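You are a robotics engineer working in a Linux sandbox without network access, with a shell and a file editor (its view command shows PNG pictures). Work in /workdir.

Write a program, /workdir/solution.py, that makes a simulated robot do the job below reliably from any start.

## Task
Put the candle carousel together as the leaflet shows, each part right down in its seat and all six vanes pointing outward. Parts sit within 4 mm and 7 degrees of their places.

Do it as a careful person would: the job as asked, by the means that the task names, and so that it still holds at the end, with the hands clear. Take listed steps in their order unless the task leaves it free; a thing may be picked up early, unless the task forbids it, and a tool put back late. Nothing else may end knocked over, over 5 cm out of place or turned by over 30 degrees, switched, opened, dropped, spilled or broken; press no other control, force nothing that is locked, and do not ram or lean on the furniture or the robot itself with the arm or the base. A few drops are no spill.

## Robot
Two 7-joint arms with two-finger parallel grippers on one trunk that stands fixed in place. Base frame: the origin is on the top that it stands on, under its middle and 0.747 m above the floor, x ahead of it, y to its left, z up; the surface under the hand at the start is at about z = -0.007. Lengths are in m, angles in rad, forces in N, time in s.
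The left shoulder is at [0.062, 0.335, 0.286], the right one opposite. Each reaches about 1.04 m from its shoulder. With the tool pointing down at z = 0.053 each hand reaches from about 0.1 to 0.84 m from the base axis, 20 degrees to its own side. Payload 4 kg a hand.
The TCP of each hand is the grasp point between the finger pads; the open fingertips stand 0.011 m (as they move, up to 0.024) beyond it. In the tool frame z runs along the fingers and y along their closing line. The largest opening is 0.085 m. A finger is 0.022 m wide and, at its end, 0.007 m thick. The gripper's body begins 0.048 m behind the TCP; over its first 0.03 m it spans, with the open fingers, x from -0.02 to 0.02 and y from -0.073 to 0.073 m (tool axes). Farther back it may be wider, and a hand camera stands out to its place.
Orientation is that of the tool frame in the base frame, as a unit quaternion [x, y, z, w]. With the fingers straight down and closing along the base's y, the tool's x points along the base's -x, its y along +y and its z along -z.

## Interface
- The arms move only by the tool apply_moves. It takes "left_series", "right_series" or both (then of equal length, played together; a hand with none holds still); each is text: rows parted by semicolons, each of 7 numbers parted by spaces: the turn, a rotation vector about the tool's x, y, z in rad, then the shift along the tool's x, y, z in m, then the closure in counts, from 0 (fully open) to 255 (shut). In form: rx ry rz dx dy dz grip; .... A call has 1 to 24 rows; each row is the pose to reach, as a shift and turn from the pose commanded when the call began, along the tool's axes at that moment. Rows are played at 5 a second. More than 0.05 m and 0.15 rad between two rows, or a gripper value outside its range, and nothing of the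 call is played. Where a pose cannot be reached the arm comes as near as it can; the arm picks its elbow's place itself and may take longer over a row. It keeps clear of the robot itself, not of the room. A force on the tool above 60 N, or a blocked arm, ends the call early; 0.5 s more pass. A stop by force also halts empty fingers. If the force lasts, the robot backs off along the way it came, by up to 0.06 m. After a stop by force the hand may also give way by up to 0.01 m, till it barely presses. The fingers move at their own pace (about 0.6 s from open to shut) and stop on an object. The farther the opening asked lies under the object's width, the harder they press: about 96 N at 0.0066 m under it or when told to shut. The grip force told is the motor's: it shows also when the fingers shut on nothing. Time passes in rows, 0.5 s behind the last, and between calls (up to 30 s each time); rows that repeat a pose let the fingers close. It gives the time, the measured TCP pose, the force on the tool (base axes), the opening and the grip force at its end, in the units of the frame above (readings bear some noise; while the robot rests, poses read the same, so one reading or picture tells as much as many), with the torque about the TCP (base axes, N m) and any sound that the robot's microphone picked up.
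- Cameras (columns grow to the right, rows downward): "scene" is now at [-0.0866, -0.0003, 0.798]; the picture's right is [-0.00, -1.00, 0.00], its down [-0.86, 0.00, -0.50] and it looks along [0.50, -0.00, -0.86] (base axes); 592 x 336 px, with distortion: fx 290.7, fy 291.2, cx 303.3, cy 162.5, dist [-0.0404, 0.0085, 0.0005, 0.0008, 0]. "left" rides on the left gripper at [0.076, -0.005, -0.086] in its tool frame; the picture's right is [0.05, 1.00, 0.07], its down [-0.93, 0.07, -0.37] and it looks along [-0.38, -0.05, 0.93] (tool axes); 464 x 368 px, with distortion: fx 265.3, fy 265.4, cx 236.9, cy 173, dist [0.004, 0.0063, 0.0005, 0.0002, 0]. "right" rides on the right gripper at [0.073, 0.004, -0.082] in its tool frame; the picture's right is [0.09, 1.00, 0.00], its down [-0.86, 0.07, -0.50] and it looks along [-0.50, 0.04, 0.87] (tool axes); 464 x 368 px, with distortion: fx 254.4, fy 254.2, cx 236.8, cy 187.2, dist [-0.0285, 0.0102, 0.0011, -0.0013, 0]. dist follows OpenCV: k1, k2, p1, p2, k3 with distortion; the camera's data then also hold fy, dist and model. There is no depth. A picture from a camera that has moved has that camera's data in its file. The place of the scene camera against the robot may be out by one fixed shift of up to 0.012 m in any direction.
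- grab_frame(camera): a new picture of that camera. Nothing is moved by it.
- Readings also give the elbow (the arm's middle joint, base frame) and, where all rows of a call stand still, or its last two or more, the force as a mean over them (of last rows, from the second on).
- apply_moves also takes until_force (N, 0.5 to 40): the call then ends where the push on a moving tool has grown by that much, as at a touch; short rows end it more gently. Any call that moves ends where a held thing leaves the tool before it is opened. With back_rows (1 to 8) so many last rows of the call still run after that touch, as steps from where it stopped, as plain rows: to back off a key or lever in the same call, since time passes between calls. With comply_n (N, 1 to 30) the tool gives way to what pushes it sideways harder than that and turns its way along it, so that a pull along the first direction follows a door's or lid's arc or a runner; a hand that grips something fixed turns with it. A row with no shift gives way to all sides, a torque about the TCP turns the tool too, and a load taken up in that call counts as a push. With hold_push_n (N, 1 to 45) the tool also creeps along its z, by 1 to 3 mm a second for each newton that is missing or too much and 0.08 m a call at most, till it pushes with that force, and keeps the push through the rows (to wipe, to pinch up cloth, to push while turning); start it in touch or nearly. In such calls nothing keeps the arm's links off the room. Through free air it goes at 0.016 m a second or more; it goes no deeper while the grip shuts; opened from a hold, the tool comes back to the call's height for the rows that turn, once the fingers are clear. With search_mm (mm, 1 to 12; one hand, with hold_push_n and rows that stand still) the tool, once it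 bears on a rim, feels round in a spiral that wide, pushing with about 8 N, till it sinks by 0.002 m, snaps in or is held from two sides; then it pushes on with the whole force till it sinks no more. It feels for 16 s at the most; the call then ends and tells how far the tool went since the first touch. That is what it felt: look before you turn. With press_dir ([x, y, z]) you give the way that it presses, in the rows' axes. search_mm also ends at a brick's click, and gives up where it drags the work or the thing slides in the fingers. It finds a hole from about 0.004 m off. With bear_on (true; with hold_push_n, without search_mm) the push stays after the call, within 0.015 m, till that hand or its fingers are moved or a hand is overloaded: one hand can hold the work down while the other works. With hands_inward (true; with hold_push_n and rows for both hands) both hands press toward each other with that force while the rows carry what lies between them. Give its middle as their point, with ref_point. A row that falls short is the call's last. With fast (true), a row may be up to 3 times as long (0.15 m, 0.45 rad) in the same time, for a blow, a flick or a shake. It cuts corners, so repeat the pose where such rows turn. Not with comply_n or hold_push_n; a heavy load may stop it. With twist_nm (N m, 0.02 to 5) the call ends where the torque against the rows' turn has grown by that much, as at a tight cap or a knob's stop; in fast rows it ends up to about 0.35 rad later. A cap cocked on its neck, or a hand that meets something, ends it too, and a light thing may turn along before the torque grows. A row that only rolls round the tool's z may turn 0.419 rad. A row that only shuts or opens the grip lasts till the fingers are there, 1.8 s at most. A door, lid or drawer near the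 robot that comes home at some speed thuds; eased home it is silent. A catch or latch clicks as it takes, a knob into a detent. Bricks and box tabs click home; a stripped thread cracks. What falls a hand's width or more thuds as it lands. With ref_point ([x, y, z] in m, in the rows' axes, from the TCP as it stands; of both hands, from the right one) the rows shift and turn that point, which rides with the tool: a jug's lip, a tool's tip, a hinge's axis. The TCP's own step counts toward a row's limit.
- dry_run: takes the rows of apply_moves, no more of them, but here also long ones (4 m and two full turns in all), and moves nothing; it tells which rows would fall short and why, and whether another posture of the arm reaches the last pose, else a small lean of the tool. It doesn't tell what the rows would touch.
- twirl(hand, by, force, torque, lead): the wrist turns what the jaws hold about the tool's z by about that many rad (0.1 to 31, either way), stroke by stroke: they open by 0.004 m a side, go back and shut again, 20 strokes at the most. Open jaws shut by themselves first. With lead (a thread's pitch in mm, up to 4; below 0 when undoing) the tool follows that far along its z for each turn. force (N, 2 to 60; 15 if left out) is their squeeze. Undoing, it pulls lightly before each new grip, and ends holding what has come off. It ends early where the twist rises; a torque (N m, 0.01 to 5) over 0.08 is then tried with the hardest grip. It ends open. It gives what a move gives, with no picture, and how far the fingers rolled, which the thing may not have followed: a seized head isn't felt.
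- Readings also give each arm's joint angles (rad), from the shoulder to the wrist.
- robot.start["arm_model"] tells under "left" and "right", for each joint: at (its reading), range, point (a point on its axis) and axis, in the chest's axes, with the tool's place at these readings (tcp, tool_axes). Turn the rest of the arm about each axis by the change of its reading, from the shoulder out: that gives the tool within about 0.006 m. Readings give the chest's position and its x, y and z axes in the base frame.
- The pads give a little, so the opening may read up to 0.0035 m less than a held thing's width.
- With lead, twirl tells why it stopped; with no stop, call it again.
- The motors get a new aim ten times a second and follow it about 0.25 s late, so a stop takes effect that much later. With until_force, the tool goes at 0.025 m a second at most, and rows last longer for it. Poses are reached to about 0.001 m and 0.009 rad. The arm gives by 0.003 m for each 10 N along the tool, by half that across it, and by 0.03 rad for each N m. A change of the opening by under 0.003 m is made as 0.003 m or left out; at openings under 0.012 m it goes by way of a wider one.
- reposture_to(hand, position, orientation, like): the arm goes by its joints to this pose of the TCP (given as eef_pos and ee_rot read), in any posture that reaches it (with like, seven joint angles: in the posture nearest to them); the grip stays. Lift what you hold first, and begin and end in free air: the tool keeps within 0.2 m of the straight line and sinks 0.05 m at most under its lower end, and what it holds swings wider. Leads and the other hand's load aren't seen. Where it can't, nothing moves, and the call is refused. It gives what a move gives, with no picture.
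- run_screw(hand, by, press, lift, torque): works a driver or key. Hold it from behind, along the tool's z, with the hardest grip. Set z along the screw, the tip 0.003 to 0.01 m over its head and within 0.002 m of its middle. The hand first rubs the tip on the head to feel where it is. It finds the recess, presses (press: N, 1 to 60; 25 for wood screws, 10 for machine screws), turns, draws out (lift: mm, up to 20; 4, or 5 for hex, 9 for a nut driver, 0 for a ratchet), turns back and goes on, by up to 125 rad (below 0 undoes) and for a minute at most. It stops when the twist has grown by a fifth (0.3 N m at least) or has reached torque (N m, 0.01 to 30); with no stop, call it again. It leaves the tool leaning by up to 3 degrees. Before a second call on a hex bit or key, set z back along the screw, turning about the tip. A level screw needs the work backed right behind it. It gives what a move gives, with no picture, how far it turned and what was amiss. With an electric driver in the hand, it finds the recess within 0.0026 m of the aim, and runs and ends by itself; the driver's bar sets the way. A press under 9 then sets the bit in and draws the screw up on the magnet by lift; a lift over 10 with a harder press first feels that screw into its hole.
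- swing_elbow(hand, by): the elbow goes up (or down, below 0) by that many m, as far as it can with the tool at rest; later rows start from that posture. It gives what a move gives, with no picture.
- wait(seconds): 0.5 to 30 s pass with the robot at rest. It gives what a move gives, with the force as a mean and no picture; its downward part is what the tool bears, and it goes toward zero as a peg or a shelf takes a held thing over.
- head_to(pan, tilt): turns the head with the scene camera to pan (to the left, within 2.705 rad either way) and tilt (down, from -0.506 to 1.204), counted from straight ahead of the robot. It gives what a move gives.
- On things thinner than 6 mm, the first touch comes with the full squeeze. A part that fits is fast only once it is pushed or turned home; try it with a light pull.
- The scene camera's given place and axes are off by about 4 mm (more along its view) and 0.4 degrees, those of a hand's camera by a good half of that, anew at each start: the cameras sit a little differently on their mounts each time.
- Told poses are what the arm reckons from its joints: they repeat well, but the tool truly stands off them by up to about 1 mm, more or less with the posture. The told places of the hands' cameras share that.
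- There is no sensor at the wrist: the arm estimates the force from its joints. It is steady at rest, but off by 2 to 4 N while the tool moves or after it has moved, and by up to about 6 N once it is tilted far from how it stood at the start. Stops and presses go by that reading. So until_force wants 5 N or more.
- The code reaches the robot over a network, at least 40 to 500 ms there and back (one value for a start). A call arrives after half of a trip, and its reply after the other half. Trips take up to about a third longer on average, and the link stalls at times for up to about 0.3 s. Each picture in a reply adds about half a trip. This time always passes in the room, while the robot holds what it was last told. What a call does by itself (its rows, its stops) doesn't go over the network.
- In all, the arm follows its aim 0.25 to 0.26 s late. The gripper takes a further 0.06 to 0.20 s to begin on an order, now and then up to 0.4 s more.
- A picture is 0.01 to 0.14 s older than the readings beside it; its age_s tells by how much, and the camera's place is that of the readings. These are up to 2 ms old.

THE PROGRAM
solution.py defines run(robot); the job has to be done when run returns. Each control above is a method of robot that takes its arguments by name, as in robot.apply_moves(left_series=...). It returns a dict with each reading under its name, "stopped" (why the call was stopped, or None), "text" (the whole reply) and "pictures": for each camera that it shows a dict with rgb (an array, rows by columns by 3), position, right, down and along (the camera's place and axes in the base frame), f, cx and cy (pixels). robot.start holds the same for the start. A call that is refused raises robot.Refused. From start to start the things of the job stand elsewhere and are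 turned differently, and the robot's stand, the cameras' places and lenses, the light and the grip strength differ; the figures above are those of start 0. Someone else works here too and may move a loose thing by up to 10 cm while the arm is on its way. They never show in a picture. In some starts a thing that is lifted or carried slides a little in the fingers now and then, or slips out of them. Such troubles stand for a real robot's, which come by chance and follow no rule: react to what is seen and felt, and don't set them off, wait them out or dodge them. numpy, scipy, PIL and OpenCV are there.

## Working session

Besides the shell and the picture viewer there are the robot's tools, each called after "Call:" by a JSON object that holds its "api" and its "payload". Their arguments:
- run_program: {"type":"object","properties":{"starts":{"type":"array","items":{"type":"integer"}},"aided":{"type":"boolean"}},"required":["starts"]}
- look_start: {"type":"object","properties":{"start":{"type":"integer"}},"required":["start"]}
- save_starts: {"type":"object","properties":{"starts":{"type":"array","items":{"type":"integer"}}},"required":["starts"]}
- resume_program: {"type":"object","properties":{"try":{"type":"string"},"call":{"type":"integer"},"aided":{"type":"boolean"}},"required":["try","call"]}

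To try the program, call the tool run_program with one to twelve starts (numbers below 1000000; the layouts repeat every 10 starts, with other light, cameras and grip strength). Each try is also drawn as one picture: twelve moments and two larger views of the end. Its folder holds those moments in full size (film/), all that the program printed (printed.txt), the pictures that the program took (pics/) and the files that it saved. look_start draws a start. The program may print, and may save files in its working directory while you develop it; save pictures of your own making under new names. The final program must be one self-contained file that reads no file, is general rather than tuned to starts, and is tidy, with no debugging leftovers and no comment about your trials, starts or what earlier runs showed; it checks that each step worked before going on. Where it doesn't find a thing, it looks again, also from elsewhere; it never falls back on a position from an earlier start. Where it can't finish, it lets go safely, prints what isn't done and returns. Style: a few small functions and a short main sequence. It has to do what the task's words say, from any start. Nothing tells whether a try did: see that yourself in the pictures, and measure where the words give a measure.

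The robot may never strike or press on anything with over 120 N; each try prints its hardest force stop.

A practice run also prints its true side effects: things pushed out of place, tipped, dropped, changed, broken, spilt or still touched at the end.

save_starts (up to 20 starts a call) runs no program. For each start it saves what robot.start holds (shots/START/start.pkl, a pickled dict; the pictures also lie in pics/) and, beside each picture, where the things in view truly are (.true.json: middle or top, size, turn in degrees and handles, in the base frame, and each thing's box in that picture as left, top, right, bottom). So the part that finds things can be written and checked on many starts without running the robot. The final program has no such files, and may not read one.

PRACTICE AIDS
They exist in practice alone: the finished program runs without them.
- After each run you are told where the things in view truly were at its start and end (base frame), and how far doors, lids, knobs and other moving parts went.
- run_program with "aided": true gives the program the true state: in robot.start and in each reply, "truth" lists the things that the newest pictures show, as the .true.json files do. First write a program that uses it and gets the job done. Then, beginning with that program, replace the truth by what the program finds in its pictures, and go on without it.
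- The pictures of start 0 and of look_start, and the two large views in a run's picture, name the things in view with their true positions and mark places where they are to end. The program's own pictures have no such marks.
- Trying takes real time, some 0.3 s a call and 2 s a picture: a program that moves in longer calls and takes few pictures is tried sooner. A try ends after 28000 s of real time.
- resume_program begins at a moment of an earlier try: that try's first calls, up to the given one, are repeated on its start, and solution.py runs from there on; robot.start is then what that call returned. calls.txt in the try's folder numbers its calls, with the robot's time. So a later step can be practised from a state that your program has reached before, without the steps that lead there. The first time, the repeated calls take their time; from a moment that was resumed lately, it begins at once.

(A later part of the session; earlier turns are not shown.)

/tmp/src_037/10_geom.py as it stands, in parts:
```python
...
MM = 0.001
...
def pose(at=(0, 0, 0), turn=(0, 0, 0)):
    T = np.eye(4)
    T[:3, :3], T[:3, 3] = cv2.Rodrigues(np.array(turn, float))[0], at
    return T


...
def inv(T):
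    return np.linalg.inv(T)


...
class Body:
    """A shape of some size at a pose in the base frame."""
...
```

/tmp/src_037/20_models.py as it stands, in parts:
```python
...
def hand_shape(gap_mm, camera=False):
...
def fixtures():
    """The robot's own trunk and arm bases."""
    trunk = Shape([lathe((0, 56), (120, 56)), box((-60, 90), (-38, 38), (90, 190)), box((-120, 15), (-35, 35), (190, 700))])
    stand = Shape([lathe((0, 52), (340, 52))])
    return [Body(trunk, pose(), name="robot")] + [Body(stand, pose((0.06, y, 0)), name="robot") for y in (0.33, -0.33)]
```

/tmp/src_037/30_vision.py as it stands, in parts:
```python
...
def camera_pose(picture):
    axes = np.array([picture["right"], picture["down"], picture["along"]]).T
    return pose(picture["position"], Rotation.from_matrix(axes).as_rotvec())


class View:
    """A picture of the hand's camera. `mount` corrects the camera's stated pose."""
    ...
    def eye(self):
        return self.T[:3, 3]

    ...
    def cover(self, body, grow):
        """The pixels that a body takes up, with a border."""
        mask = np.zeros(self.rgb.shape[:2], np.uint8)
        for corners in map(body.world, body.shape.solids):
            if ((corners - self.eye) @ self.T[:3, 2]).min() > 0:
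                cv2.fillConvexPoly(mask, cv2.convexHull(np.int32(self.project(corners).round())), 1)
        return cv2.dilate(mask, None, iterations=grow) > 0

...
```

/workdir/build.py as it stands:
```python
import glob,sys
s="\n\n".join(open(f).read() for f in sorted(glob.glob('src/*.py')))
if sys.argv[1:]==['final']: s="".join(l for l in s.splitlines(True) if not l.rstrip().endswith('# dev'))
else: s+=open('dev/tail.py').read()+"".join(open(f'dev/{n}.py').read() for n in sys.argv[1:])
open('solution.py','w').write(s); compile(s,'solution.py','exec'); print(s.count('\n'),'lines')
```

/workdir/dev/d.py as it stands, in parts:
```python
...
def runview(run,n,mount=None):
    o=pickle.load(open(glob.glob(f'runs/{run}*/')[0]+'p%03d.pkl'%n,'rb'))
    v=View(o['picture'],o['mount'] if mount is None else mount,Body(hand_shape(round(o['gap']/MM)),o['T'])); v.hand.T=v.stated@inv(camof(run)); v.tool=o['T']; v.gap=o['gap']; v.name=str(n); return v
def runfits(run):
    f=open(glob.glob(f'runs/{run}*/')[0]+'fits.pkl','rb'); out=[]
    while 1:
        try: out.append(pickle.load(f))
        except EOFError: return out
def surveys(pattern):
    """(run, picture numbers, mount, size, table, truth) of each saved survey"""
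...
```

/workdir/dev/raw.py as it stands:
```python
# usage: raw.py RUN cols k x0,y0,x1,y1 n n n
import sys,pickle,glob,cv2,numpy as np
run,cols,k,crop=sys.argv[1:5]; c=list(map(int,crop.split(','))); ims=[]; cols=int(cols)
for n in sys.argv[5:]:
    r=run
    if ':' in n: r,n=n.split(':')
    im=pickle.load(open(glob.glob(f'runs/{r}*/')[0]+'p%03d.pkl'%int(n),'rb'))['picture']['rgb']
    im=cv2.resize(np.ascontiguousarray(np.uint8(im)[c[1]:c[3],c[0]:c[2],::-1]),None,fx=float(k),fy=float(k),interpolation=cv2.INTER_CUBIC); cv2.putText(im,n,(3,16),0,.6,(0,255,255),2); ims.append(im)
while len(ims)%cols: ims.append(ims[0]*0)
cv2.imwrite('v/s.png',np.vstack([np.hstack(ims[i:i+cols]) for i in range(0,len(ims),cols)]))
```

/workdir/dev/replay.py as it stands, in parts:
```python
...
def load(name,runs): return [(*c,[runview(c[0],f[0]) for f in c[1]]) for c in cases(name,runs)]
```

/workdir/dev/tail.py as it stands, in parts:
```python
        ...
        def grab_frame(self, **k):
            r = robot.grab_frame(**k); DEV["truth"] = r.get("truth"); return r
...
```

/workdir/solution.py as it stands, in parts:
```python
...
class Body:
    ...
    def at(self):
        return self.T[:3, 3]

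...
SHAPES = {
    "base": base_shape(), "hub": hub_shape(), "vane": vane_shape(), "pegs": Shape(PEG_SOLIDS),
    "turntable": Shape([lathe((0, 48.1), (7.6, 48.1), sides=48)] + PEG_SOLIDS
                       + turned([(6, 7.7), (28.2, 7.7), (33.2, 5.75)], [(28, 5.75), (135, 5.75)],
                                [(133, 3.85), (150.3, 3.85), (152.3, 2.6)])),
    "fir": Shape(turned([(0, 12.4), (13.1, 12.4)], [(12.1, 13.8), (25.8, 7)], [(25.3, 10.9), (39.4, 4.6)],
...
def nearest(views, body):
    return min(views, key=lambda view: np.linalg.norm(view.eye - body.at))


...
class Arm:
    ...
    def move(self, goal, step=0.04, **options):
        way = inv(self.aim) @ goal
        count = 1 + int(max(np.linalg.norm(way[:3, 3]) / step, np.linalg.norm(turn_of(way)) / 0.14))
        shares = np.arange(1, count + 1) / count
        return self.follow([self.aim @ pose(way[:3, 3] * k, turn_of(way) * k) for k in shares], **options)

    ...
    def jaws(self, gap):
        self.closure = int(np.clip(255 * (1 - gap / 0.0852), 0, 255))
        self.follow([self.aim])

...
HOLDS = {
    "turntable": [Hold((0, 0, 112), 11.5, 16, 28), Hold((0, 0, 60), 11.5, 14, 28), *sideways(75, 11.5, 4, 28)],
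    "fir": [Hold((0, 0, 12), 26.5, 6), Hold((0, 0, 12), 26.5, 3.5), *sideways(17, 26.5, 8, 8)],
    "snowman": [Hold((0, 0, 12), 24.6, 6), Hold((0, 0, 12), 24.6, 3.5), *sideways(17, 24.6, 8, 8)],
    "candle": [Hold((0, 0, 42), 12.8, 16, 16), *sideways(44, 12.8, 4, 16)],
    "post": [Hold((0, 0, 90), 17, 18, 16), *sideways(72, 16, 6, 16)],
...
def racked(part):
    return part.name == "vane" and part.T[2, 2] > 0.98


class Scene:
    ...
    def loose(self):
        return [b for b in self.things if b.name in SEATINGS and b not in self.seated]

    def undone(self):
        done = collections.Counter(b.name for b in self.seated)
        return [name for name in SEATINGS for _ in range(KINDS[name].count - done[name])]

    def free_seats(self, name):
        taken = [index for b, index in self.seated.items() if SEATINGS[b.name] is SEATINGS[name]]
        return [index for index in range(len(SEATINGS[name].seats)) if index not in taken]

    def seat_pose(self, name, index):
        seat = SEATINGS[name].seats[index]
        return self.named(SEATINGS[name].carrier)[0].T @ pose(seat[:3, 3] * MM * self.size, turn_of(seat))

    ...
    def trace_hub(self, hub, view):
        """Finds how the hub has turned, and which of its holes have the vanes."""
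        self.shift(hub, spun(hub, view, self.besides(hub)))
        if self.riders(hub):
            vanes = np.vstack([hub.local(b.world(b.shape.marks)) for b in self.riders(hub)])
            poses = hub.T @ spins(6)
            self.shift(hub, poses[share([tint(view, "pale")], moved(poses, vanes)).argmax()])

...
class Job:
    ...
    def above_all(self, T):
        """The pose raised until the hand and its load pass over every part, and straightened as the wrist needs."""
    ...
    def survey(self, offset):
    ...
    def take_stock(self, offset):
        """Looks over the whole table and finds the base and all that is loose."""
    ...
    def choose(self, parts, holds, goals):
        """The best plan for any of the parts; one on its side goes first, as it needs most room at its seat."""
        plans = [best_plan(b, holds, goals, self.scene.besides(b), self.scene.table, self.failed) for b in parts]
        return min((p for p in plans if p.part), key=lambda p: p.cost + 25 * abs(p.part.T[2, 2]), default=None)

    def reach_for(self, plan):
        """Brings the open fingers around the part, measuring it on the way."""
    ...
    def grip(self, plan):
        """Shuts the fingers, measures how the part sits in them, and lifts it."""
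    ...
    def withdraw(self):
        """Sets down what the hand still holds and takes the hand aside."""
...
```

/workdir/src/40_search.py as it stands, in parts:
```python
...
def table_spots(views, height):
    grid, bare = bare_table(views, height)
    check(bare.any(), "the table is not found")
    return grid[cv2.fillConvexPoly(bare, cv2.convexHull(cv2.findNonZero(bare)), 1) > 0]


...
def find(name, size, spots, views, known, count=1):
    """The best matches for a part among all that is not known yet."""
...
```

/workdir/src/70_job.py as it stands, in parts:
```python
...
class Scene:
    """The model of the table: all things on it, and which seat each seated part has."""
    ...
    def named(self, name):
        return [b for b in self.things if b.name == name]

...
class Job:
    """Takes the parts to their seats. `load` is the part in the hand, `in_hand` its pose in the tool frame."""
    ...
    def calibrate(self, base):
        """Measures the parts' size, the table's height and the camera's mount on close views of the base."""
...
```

```bash
cd /workdir && cp solution.py /tmp/final_038.py; ls runs/038_start305/pics | wc -l; ls runs/038_start305/pics | grep png | xargs | cut -c1-1500; ls runs/038_start305/film | xargs; cat runs/038_start305/pics/$(ls runs/038_start305/pics | grep json | tail -1) | head -c 700
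```

```text
526
000_left.png 000_right.png 000_scene.png 007_right.png 009_right.png 011_right.png 014_right.png 016_right.png 019_right.png 021_right.png 025_right.png 030_right.png 035_right.png 040_right.png 045_right.png 048_right.png 052_right.png 057_right.png 060_right.png 063_right.png 074_right.png 077_right.png 081_right.png 084_right.png 089_right.png 093_right.png 095_right.png 105_right.png 108_right.png 111_right.png 115_right.png 119_right.png 123_right.png 125_right.png 135_right.png 138_right.png 140_right.png 143_right.png 148_right.png 150_right.png 152_right.png 161_right.png 163_right.png 166_right.png 170_right.png 174_right.png 177_right.png 179_right.png 189_right.png 192_right.png 195_right.png 198_right.png 203_right.png 206_right.png 208_right.png 218_right.png 220_right.png 223_right.png 226_right.png 231_right.png 234_right.png 236_right.png 248_right.png 250_right.png 252_right.png 255_right.png 259_right.png 262_right.png 264_right.png 272_right.png 274_right.png 276_right.png 280_right.png 284_right.png 286_right.png 288_right.png 297_right.png 299_right.png 301_right.png 304_right.png 309_right.png 311_right.png 313_right.png 323_right.png 326_right.png 328_right.png 331_right.png 335_right.png 339_right.png 341_right.png 352_right.png 354_right.png 357_right.png 360_right.png 365_right.png 368_right.png 370_right.png 379_right.png 381_right.png 384_right.png 388_right.png 392_right.png 394_right.png 396_right.png 398_right.png 407_right.png 409_right.png 411
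00_0s.png 01_58s.png 02_142s.png 03_225s.png 04_319s.png 05_453s.png 06_619s.png 07_853s.png 08_1115s.png 09_1375s.png 10_1621s.png 11_1810s.png
{"position": [0.5125, -0.2536, 0.0963], "right": [0.3655, 0.9287, 0.0635], "down": [0.4289, -0.2286, 0.8739], "along": [0.8261, -0.2921, -0.4819], "f": 252.0, "cx": 228.6, "cy": 180.0, "fy": 251.6, "dist": [0.0305, -0.0137, 0.0018, -0.0005, 0], "model": "radial", "age_s": 0.024}
```

View /workdir/runs/038_start305/film.png

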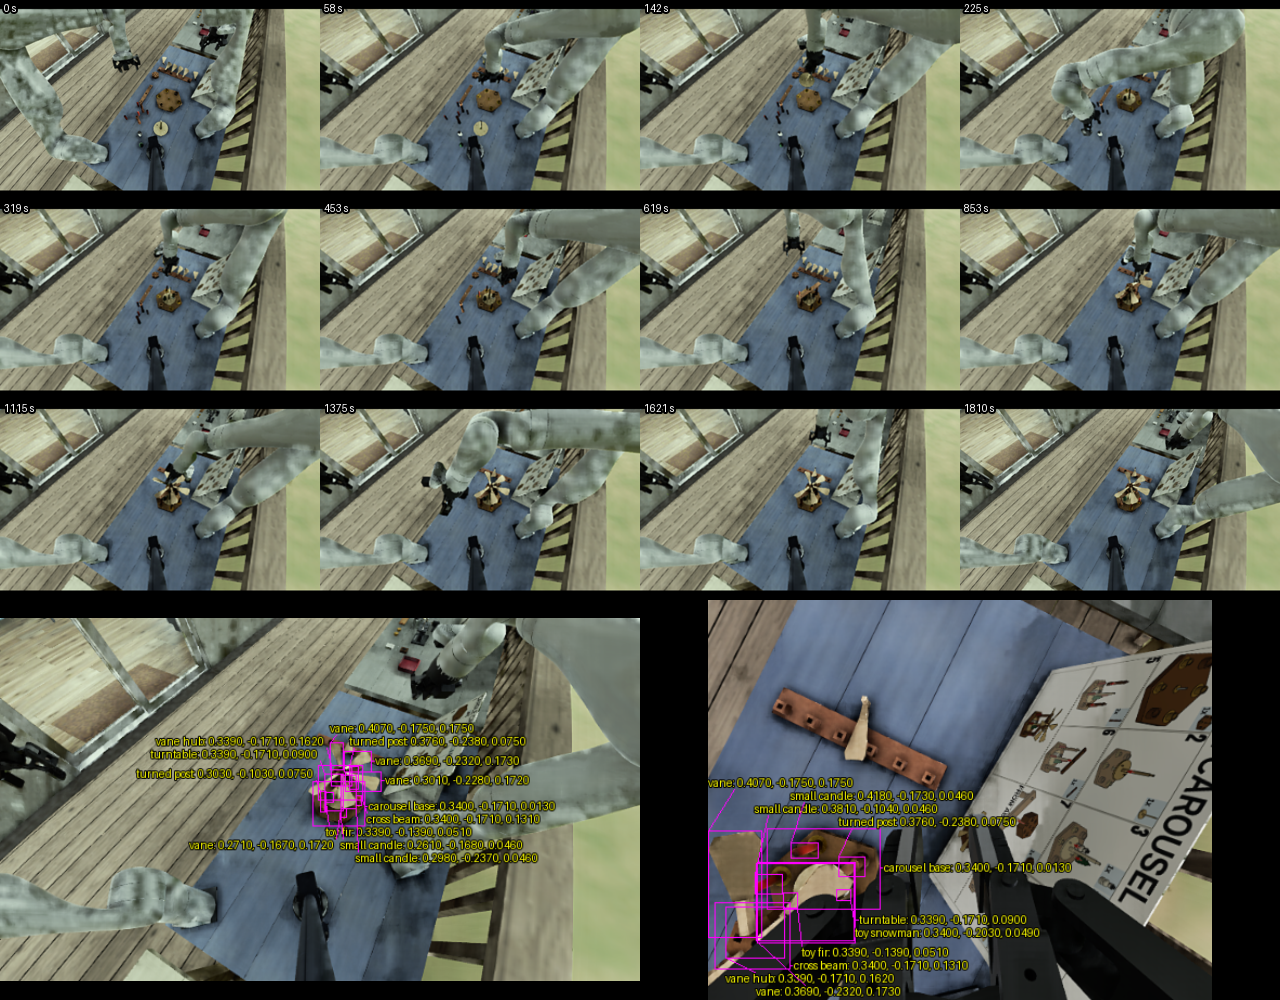

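```bash
cd /workdir && export OMP_NUM_THREADS=1 OPENBLAS_NUM_THREADS=1; cat > dev/conv.py <<'E'
# turns the pictures of a final-build run into the dev pickles
exec(open('dev/d.py').read())
import json
from PIL import Image
run=sys.argv[1]; d=f'runs/{run}/'; files=sorted(glob.glob(d+'pics/*_right.png'))
pics=[dict(json.load(open(f[:-3]+'json')),rgb=np.array(Image.open(f).convert('RGB'))) for f in files]
st=pickle.load(open(f'shots/{run.split("start")[1]}/start.pkl','rb'))
camera=inv(pose(st['right_eef_pos'],Rotation.from_quat(st['right_ee_rot']).as_rotvec()))@camera_pose(st['pictures']['right'])
mount=np.eye(4)
def gap_of(p):
    v=View(p,mount,None); H=v.stated@inv(camera)
    return max((85,28,26,10),key=lambda g:(lambda m:(70-np.minimum(p['rgb'].mean(2)[m],140)).sum())(v.cover(Body(hand_shape(g),H),0)))
gaps=[gap_of(p) for p in pics]
V=lambda k:View(pics[k],mount,Body(hand_shape(gaps[k]),camera_pose(pics[k])@inv(camera)))
class A:
    k=7
    def look(s): s.k+=1; return V(s.k)
job=Job.__new__(Job); job.arm=A(); job.arm.mount=mount; job.scene=Scene(); job.load=None; job.travel=lambda g:None
views=[V(k) for k in range(1,8)]
job.calibrate(find('base',1.,table_spots(views,-.007),views,fixtures())[0]); b=job.scene.named('base')[0]
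pickle.dump((11,'carrier','base',b.T,b.size,b.T),open(d+'fits.pkl','wb'))
for k in range(1,len(pics)): pickle.dump(dict(picture=pics[k],T=camera_pose(pics[k])@inv(camera),gap=gaps[k]*MM,truth=None,mount=mount,camera=camera),open(d+'p%03d.pkl'%k,'wb'))
print(' '.join(f"{k}/{files[k][-13:-10]}:g{gaps[k]}z{pics[k]['position'][2]*100:.0f}" for k in range(95,len(pics)) if abs(pics[k]['position'][2]-.48)>.003))
E
```

```text
(no output)
```

Call:
{"api": "save_starts", "payload": {"starts": [305]}}

```text
shots/305: start.pkl, pics/000_scene.true.json, pics/000_right.true.json, pics/000_left.true.json
```

```bash
cd /workdir && export OMP_NUM_THREADS=1 OPENBLAS_NUM_THREADS=1; python dev/conv.py 038_start305
```

```text
found base [ 343. -167.   -7.][0.84 0.27]0
calibrated [0.44 0.44 0.44 0.43 0.43 0.43 0.61 0.61 0.61] 1.021 [ 339.42 -170.43   -7.56]
95/379:g85z34 96/381:g85z33 97/384:g28z15 98/388:g26z12 99/392:g10z35 100/394:g10z32 101/396:g10z30 102/398:g10z30 103/407:g85z33 104/409:g85z33 105/411:g28z16 106/414:g26z13 107/416:g10z15 108/419:g10z35 109/422:g10z33 110/424:g10z30 111/432:g85z33 112/434:g85z33 113/436:g28z16 114/439:g26z13 115/441:g10z15 116/445:g10z35 117/447:g10z33 118/449:g10z30 119/457:g85z33 120/459:g85z33 121/462:g28z19 122/465:g26z16 123/467:g26z18 131/488:g85z33 132/491:g28z18 140/514:g85z33 141/517:g28z17 142/520:g10z14 143/522:g10z17 144/525:g10z35 145/528:g10z34 146/530:g10z32 147/539:g85z34 148/541:g85z33 149/545:g28z12 150/548:g10z9 151/550:g10z12 152/553:g10z37 153/556:g10z30 154/558:g10z27 155/560:g10z27 156/562:g10z27 157/578:g10z30 158/580:g10z27 159/583:g10z27 160/585:g10z27 161/601:g10z30 162/603:g10z27 170/647:g85z33 171/650:g28z10 179/668:g85z33 187/687:g85z33 188/690:g28z17 196/712:g85z33 197/715:g28z12 205/734:g85z33 206/736:g28z15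 214/757:g85z33 215/760:g28z18 223/782:g85z33 224/785:g28z10 232/804:g85z33 233/807:g28z13 241/825:g85z33 242/828:g28z17 250/850:g85z33 251/853:g28z11 259/871:g85z33 260/874:g28z10
```

```bash
cd /workdir && export OMP_NUM_THREADS=1 OPENBLAS_NUM_THREADS=1; python dev/raw.py 038_start305 4 0.85 0,0,464,368 122 123 131 132 148 149 150 155 170 171 188 197 206 224 251 260
```

```text
(no output)
```

View /workdir/v/s.png

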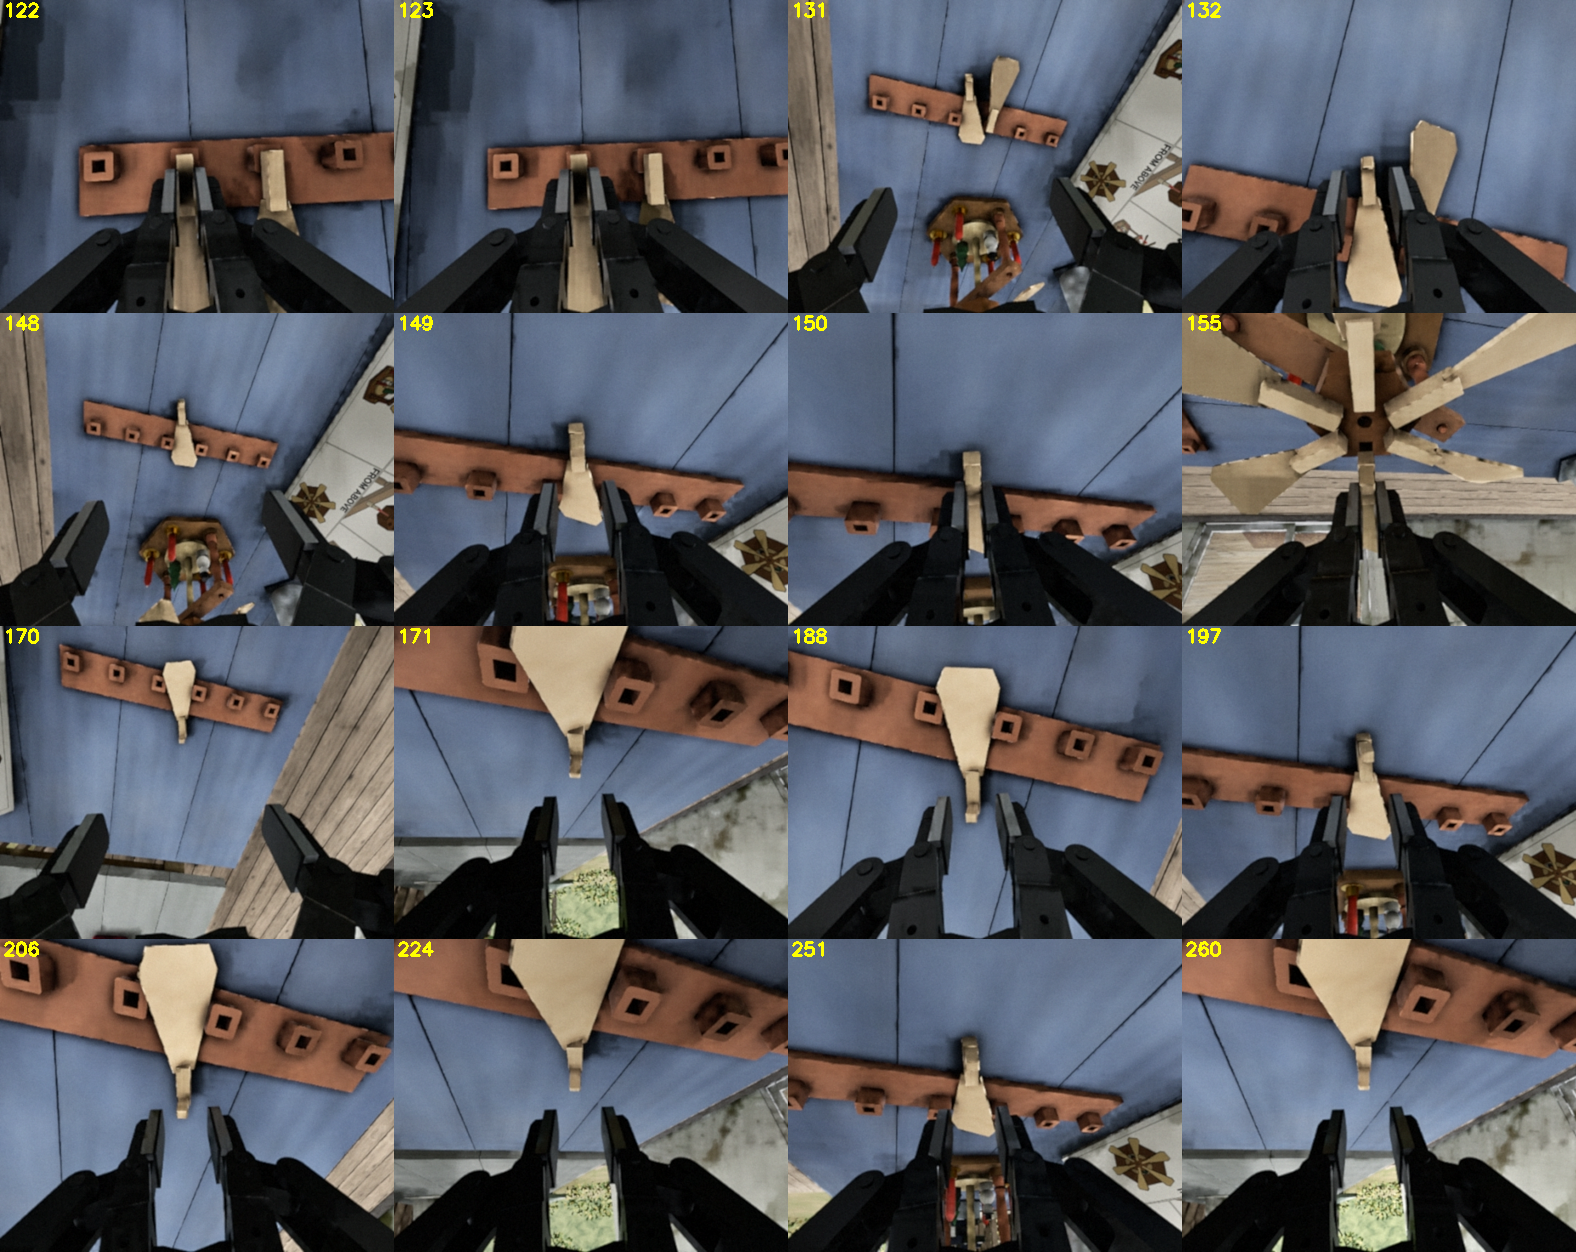

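```bash
cd /workdir && python - <<'E'
import glob,re
for d in sorted(glob.glob('runs/02[0-9]*/')+glob.glob('runs/03*/')):
    L=open(d+'printed.txt').read().split('\n')
    if 'DROP' in ''.join(L).upper().replace('DROPPED',''): tag='(inj)'
    else: tag=''
    for i,l in enumerate(L):
        if 'slipped out' in l:
            mv=[re.search(r't=(\d+) (\[.*?\]).*gap ([-0-9.]+)',x).groups() for x in L[max(0,i-8):i] if ' mv t=' in x][-2:]
            name=l.split(':')[0]
            f=[x for x in L[i:i+30] if x.startswith('found '+name)][:1]
            f=[re.sub(r' +',' ',m) for m in re.findall(r'\[[^\]]*\]\[[^\]]*\]\d+',f[0]) if not m.endswith(']3')] if f else ''
            if not tag: print(d[5:-1],name,re.sub(' +',' ',' '.join(m[1] for m in mv)),f)
E
cat dev/drop.py
```

```text
023_start103 beam [573. 1. 49.] [573. 0. 236.] ['[535. -38. -2.][0.74 0.73]0']
023_start114 hub [661. -70. 41.] [661. -70. 223.] ['[661. -67. -9.][0.65 0.7 ]0']
023_start115 hub [ 598. -117. 40.] [ 598. -117. 226.] ['[ 478. -147. 19.][0.78 0.55]90']
023_start120 vane [ 601. -343. 254.] [ 598. -334. 254.] ['[ 537. -250. -2.][0.56 0.46]86']
027_start142 vane [ 408. -130. 218.] [ 409. -130. 200.] ['[ 549. -327. 11.][0.6 0.2]27']
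027_start146 vane [ 515. -435. 238.] [ 510. -405. 240.] ['[ 565. -402. 5.][0.83 0.52]155', '[ 751. -194. 7.][0.6 0.17]27']
028_start142 beam [469. 6. 48.] [468. 6. 224.] ['[483. -21. -5.][0.84 0.64]0']
028_start159 beam [551. 20. 45.] [550. 20. 190.] ['[547. 21. -6.][0.77 0.6 ]0']
029_start167 beam [466. -12. 47.] [467. -13. 224.] ['[427. -49. -3.][0.82 0.65]0']
030_start174 beam [527. 83. 43.] [527. 83. 161.] ['[529. 85. -8.][0.77 0.69]0']
031_start190 hub [ 484. -325. 41.] [ 484. -325. 174.] ['[ 486. -324. -7.][0.81 0.61]0']
037_start213 vane [ 545. -340. 273.] [ 535. -301. 274.] ['[ 582. -249. 13.][0.77 0.55]27']
038_start305 vane  

_grip = Job.grip
def grip(self, plan):
    _grip(self, plan)
    if "drops" not in DEV:
        rng = np.random.default_rng(int(self.arm.reply["clock"] * 10))
        DEV["rng"] = rng; DEV["drops"] = [["turntable", "fir", "snowman", "candle", "post"][rng.integers(5)], "beam", "hub", "vane"]
        print("DROPS", DEV["drops"])
    if plan.part.name in DEV["drops"]:
        DEV["drops"].remove(plan.part.name); arm = self.arm; rng = DEV["rng"]
        arm.move(raised(arm.aim, 0.03 + 0.1 * (plan.part.name in ("beam", "hub", "vane"))))
        keep = arm.aim
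        arm.move(arm.aim @ pose(turn=(rng.uniform(-.6, .6) if plan.part.name in ("beam", "vane") else 0, rng.choice([-1, 1]) * rng.uniform(.4, .8) * (plan.part.name != "beam"), 0)))
        arm.jaws(0.085); arm.jaws(0); arm.move(keep)
        print("INJECTED", plan.part.name)
Job.grip = grip
```

```bash
cd /workdir && export OMP_NUM_THREADS=1 OPENBLAS_NUM_THREADS=1; cat > dev/exp1.py <<'E'

def run(robot):
    robot.start["pictures"] = robot.grab_frame(camera="right")["pictures"]
    job = Job(robot); arm = job.arm; scene = job.scene; rng = np.random.default_rng(int(robot.start["clock"] * 10))
    views = job.survey((0, 0)); spots = table_spots(views, scene.table)
    base, mount = pickle.loads(KNOWN); arm.mount[:] = mount
    base = Body(SHAPES["base"], *base, "base"); scene.things.append(base); scene.size, scene.table = base.size, base.at[2]; spots[:, 2] = scene.table
    for name in scene.undone()[:-6]:
        i = scene.free_seats(name)[0]; b = Body(SHAPES[name], scene.seat_pose(name, i), scene.size, name); scene.things.append(b); scene.seated[b] = i
    scene.trace_hub(b, nearest(views, b))
    for k in range(6):
        try:
            job.wary = False; job.take_stock((0, 0))
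            parts = [b for b in scene.loose() if racked(b) and abs(b.at[2] - scene.table - 0.023) < 0.003]
            if len(parts) <= KEEP: break
            part = parts[rng.integers(len(parts))]
            plan = job.choose([part], HOLDS["vane"], [scene.seat_pose("vane", 0)])
            job.reach_for(plan); job.grip(plan)
            over = job.above_all(arm.aim); arm.move(over)
            arm.move(pose((base.at - arm.aim[:3, 3]) * [1, 1, 0] * rng.uniform(0, FAR)) @ over @ pose(turn=(0, rng.uniform(-.2, .2), rng.uniform(-.3, .3))))
            arm.jaws(0.085); job.load = None; print("INJECTED")
        except Trouble as t: print("T", t)
    scene.things = [b for b in scene.things if b.name != "vane"]
    try:
        for name in scene.undone() * FINISH: job.mount(name)
    except Trouble as t: print("Stopped", t)
    except Exception: print(traceback.format_exc())
    if not FINISH: job.survey((0, 0))
    job.withdraw()
    print('\n' * 700 + ' ' * 3000)
E
cat > dev/mkexp.py <<'E'
# usage: mkexp.py RUN keep far finish -> builds solution.py, prints the call to resume from
exec(open('dev/d.py').read())
import re
run=sys.argv[1]; F=runfits(run); b=[f for f in F if f[2]=='base'][-1]; mount=runview(run,b[0]).mount
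t=float(re.search(r'== vane ([0-9.]+)',open(f'runs/{run}/printed.txt').read()).group(1))
call=[l.split()[0] for l in open(f'runs/{run}/calls.txt') if l[0].isdigit() and float(l.split()[1])<=t+.06][-1]
open('dev/known.py','w').write(f"\nKNOWN = pickle.dumps(((np.array({b[3].tolist()}), {b[4]}), np.array({mount.tolist()})))\nKEEP, FAR, FINISH = {', '.join(sys.argv[2:5])}\n")
os.system('python build.py known exp1'); print('call',call)
E
python dev/mkexp.py 037_start210 0 0.45 0
```

```text
1464 lines
call 299
```

Call:
{"api": "resume_program", "payload": {"try": "037_start210", "call": 299, "aided": true}}

```text
start 210: the program ran to its end; ended at 1167 s after 196 calls; force stops 0; side effects: none; picture: runs/040_start210/film.png
truly, at the start (base frame, m): carousel base middle [0.391, -0.154, 0.013], turned 137.0 degrees; turntable middle [0.209, -0.06, 0.066], turned 142.0 degrees; toy fir middle [0.165, 0.245, 0.021], turned 160.0 degrees; toy snowman middle [0.337, 0.068, 0.02], turned -177.0 degrees; turned post middle [0.417, 0.069, 0.055], turned 99.0 degrees; turned post middle [0.374, 0.015, 0.055], turned 115.0 degrees; cross beam middle [0.555, -0.102, -0.002], turned 142.0 degrees; small candle middle [0.259, 0.102, 0.025], turned 96.0 degrees; small candle middle [0.361, 0.183, 0.025], turned 116.0 degrees; small candle middle [0.375, 0.125, 0.025], turned 95.0 degrees; small candle middle [0.316, 0.167, 0.025], turned 140.0 degrees; vane hub middle [0.484, -0.326, 0.005], turned -156.0 degrees; vane middle [0.698, -0.294, 0.013], turned -46.0 degrees; vane middle [0.661, -0.33, 0.013], turned -46.0 degrees; vane middle [0.623, -0.366, 0.013], turned -46.0 degrees; vane middle [0.586, -0.401, 0.013], turned -46.0 degrees
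truly, at the end (base frame, m): carousel base middle [0.388, -0.151, 0.013], turned 137.0 degrees; turntable middle [0.388, -0.151, 0.085], turned 110.0 degrees; toy fir middle [0.417, -0.141, 0.048], turned 166.0 degrees; toy snowman middle [0.36, -0.162, 0.047], turned 155.0 degrees; turned post middle [0.335, -0.102, 0.071], turned 62.0 degrees; turned post middle [0.441, -0.2, 0.071], turned 75.0 degrees; cross beam middle [0.388, -0.151, 0.124], turned 137.0 degrees; small candle middle [0.372, -0.223, 0.044], turned -22.0 degrees; small candle middle [0.459, -0.129, 0.044], turned 145.0 degrees; small candle middle [0.405, -0.079, 0.044], turned -25.0 degrees; small candle middle [0.318, -0.173, 0.044], turned 51.0 degrees; vane hub middle [0.388, -0.151, 0.153], turned -118.0 degrees; vane middle [0.564, -0.199, -0.001], turned -76.0 degrees; vane middle [0.586, -0.31, 0.011], turned -45.0 degrees; vane middle [0.622, -0.369, 0.013], turned -46.0 degrees; vane middle [0.529, -0.295, 0.003], turned -71.0 degrees
```

```bash
cd /workdir && export OMP_NUM_THREADS=1 OPENBLAS_NUM_THREADS=1; grep -E "^found vane|INJ|^T |Trace|Error" runs/039*/printed.txt | sed -E 's/ +/ /g' | cut -c1-230; python dev/mkexp.py 037_start217 0 0.3 0
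```

```text
1464 lines
call 333grep: runs/039*/printed.txt: No such file or directory
```

Call:
{"api": "resume_program", "payload": {"try": "037_start217", "call": 333, "aided": true}}

```text
start 217: the program ran to its end; ended at 1243 s after 197 calls; force stops 0; side effects: none; picture: runs/041_start217/film.png
truly, at the start (base frame, m): carousel base middle [0.38, -0.15, 0.014], turned 166.0 degrees; turntable middle [0.14, -0.052, 0.069], turned 156.0 degrees; toy fir middle [0.337, 0.19, 0.023], turned -82.0 degrees; toy snowman middle [0.079, 0.129, 0.022], turned -108.0 degrees; turned post middle [0.259, -0.019, 0.057], turned 139.0 degrees; turned post middle [0.286, 0.048, 0.057], turned 155.0 degrees; cross beam middle [0.467, -0.012, 0.0], turned 140.0 degrees; small candle middle [0.359, 0.079, 0.027], turned 121.0 degrees; small candle middle [0.251, 0.082, 0.027], turned 107.0 degrees; small candle middle [0.149, 0.133, 0.027], turned 110.0 degrees; small candle middle [0.211, 0.159, 0.027], turned 151.0 degrees; vane hub middle [0.624, -0.107, 0.006], turned 154.0 degrees; vane middle [0.723, -0.257, 0.015], turned -42.0 degrees; vane middle [0.687, -0.296, 0.015], turned -42.0 degrees; vane middle [0.652, -0.335, 0.015], turned -42.0 degrees; vane middle [0.616, -0.375, 0.015], turned -42.0 degrees
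truly, at the end (base frame, m): carousel base middle [0.375, -0.24, 0.014], turned 166.0 degrees; turntable middle [0.375, -0.24, 0.088], turned -177.0 degrees; toy fir middle [0.373, -0.209, 0.051], turned -4.0 degrees; toy snowman middle [0.376, -0.271, 0.049], turned 41.0 degrees; turned post middle [0.303, -0.222, 0.074], turned 103.0 degrees; turned post middle [0.446, -0.258, 0.074], turned 106.0 degrees; cross beam middle [0.375, -0.24, 0.128], turned 166.0 degrees; small candle middle [0.395, -0.313, 0.046], turned 28.0 degrees; small candle middle [0.322, -0.295, 0.046], turned -19.0 degrees; small candle middle [0.354, -0.168, 0.046], turned -31.0 degrees; small candle middle [0.427, -0.186, 0.046], turned 80.0 degrees; vane hub middle [0.375, -0.24, 0.158], turned 166.0 degrees; vane middle [0.558, -0.251, 0.0], turned 14.0 degrees; vane middle [0.644, -0.289, 0.011], turned -12.0 degrees; vane middle [0.651, -0.336, 0.015], turned -42.0 degrees; vane middle [0.616, -0.375, 0.015], turned -42.0 degrees
```

```bash
cd /workdir && export OMP_NUM_THREADS=1 OPENBLAS_NUM_THREADS=1; ls runs | tail -3; grep -hE "^found vane|^T |Trace|Error" runs/04*/printed.txt | sed -E 's/ +/ /g' | cut -c1-230; python - <<'E'
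exec(open('dev/d.py').read())
S=surveys('04'); print([(s[0][:3],s[1][0]) for s in S])
S=[s for s in S if s[1][0]>8]
os.system('python dev/raw.py 040 4 0.85 0,40,464,368 '+' '.join(f'{s[0]}:{s[1][1]}' for s in S))
E
```

```text
038_start309
040_start210
041_start217
found vane [ 629. -297. 16.][0.75 0.6 ]3 [ 516. -404. 16.][0.7 0.6]3 [ 479. -440. 16.][0.68 0.58]3 [ 592. -333. 16.][0.75 0.45]3 [ 554. -369. 16.][0.65 0.52]3 [ 666. -261. 16.][0.64 0.52]3
found vane [ 628. -296. 16.][0.77 0.59]3 [ 591. -332. 16.][0.75 0.6 ]3 [ 553. -243. 8.][0.8 0.48]155 [ 517. -404. 16.][0.7 0.6]3 [ 479. -440. 16.][0.69 0.6 ]3 [ 666. -261. 16.][0.7 0.53]3
found vane [ 553. -156. 8.][0.8 0.67]27 [ 628. -297. 16.][0.76 0.58]3 [ 591. -332. 16.][0.74 0.6 ]3 [ 516. -404. 16.][0.71 0.58]3 [ 551. -244. 8.][0.76 0.47]155 [ 479. -440. 16.][0.66 0.59]3
found vane [ 552. -156. 8.][0.8 0.68]27 [ 629. -297. 16.][0.78 0.58]3 [ 591. -332. 16.][0.75 0.59]3 [ 460. -495. 8.][0.69 0.64]155 [ 517. -404. 16.][0.68 0.59]3 [ 551. -244. 8.][0.76 0.44]155
found vane [ 552. -155. 8.][0.77 0.69]27 [ 548. -243. 7.][0.75 0.65]155 [ 460. -495. 7.][0.71 0.66]155 [ 517. -404. 16.][0.68 0.59]3 [ 592. -333. 16.][0.57 0.52]3 [ 572. -272. 9.][0.46 0.3 ]27
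T the fingers did not get it
found vane [ 552. -156. 8.][0.84 0.71]27 [ 514. -251. 7.][0.82 0.69]155 [ 460. -495. 8.][0.7 0.65]155 [ 516. -405. 16.][0.67 0.6 ]3 [ 591. -334. 16.][0.6 0.47]3 [ 561. -288. 8.][0.5 0.29]27
T the fingers did not get it
found vane [ 584. -343. 17.][0.76 0.53]3 [ 548. -382. 17.][0.78 0.5 ]3 [ 690. -225. 17.][0.7 0.55]3 [ 513. -421. 17.][0.71 0.51]3 [ 654. -264. 17.][0.69 0.53]3 [ 619. -303. 17.][0.67 0.54]3
found vane [ 584. -343. 17.][0.77 0.55]3 [ 548. -382. 17.][0.78 0.52]3 [ 690. -225. 17.][0.71 0.58]3 [ 512. -422. 17.][0.75 0.51]3 [ 602. -279. 12.][0.67 0.48]155 [ 619. -304. 17.][0.57 0.54]3
found vane [ 584. -342. 17.][0.79 0.56]3 [ 690. -225. 17.][0.72 0.59]3 [ 548. -382. 17.][0.69 0.49]3 [ 602. -280. 12.][0.68 0.46]155 [ 619. -303. 17.][0.57 0.53]3 [ 515. -430. 15.][0.62 0.33]3
T the vane is not where it was seen
found vane [ 584. -342. 17.][0.78 0.51]3 [ 690. -225. 17.][0.71 0.57]3 [ 548. -382. 17.][0.67 0.49]3 [ 602. -279. 12.][0.64 0.48]155 [ 619. -303. 17.][0.56 0.56]3 [ 515. -431. 16.][0.62 0.3 ]3
found vane [ 583. -344. 17.][0.8 0.54]3 [ 547. -384. 17.][0.78 0.52]3 [ 689. -226. 17.][0.71 0.58]3 [ 600. -284. 11.][0.7 0.46]27 [ 618. -305. 17.][0.54 0.54]3 [ 446. -363. 13.][0.68 0.29]3
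found vane [ 514. -405. 9.][0.76 0.57]27 [ 583. -344. 17.][0.77 0.54]3 [ 689. -226. 17.][0.71 0.56]3 [ 601. -283. 10.][0.71 0.46]27 [ 453. -361. 11.][0.71 0.39]3 [ 618. -304. 17.][0.53 0.53]3
[('040', 1), ('040', 8), ('040', 19), ('040', 30), ('040', 41), ('040', 52), ('040', 61), ('040', 70), ('041', 1), ('041', 8), ('041', 19), ('041', 30), ('041', 39), ('041', 50), ('041', 61), ('041', 72)]
```

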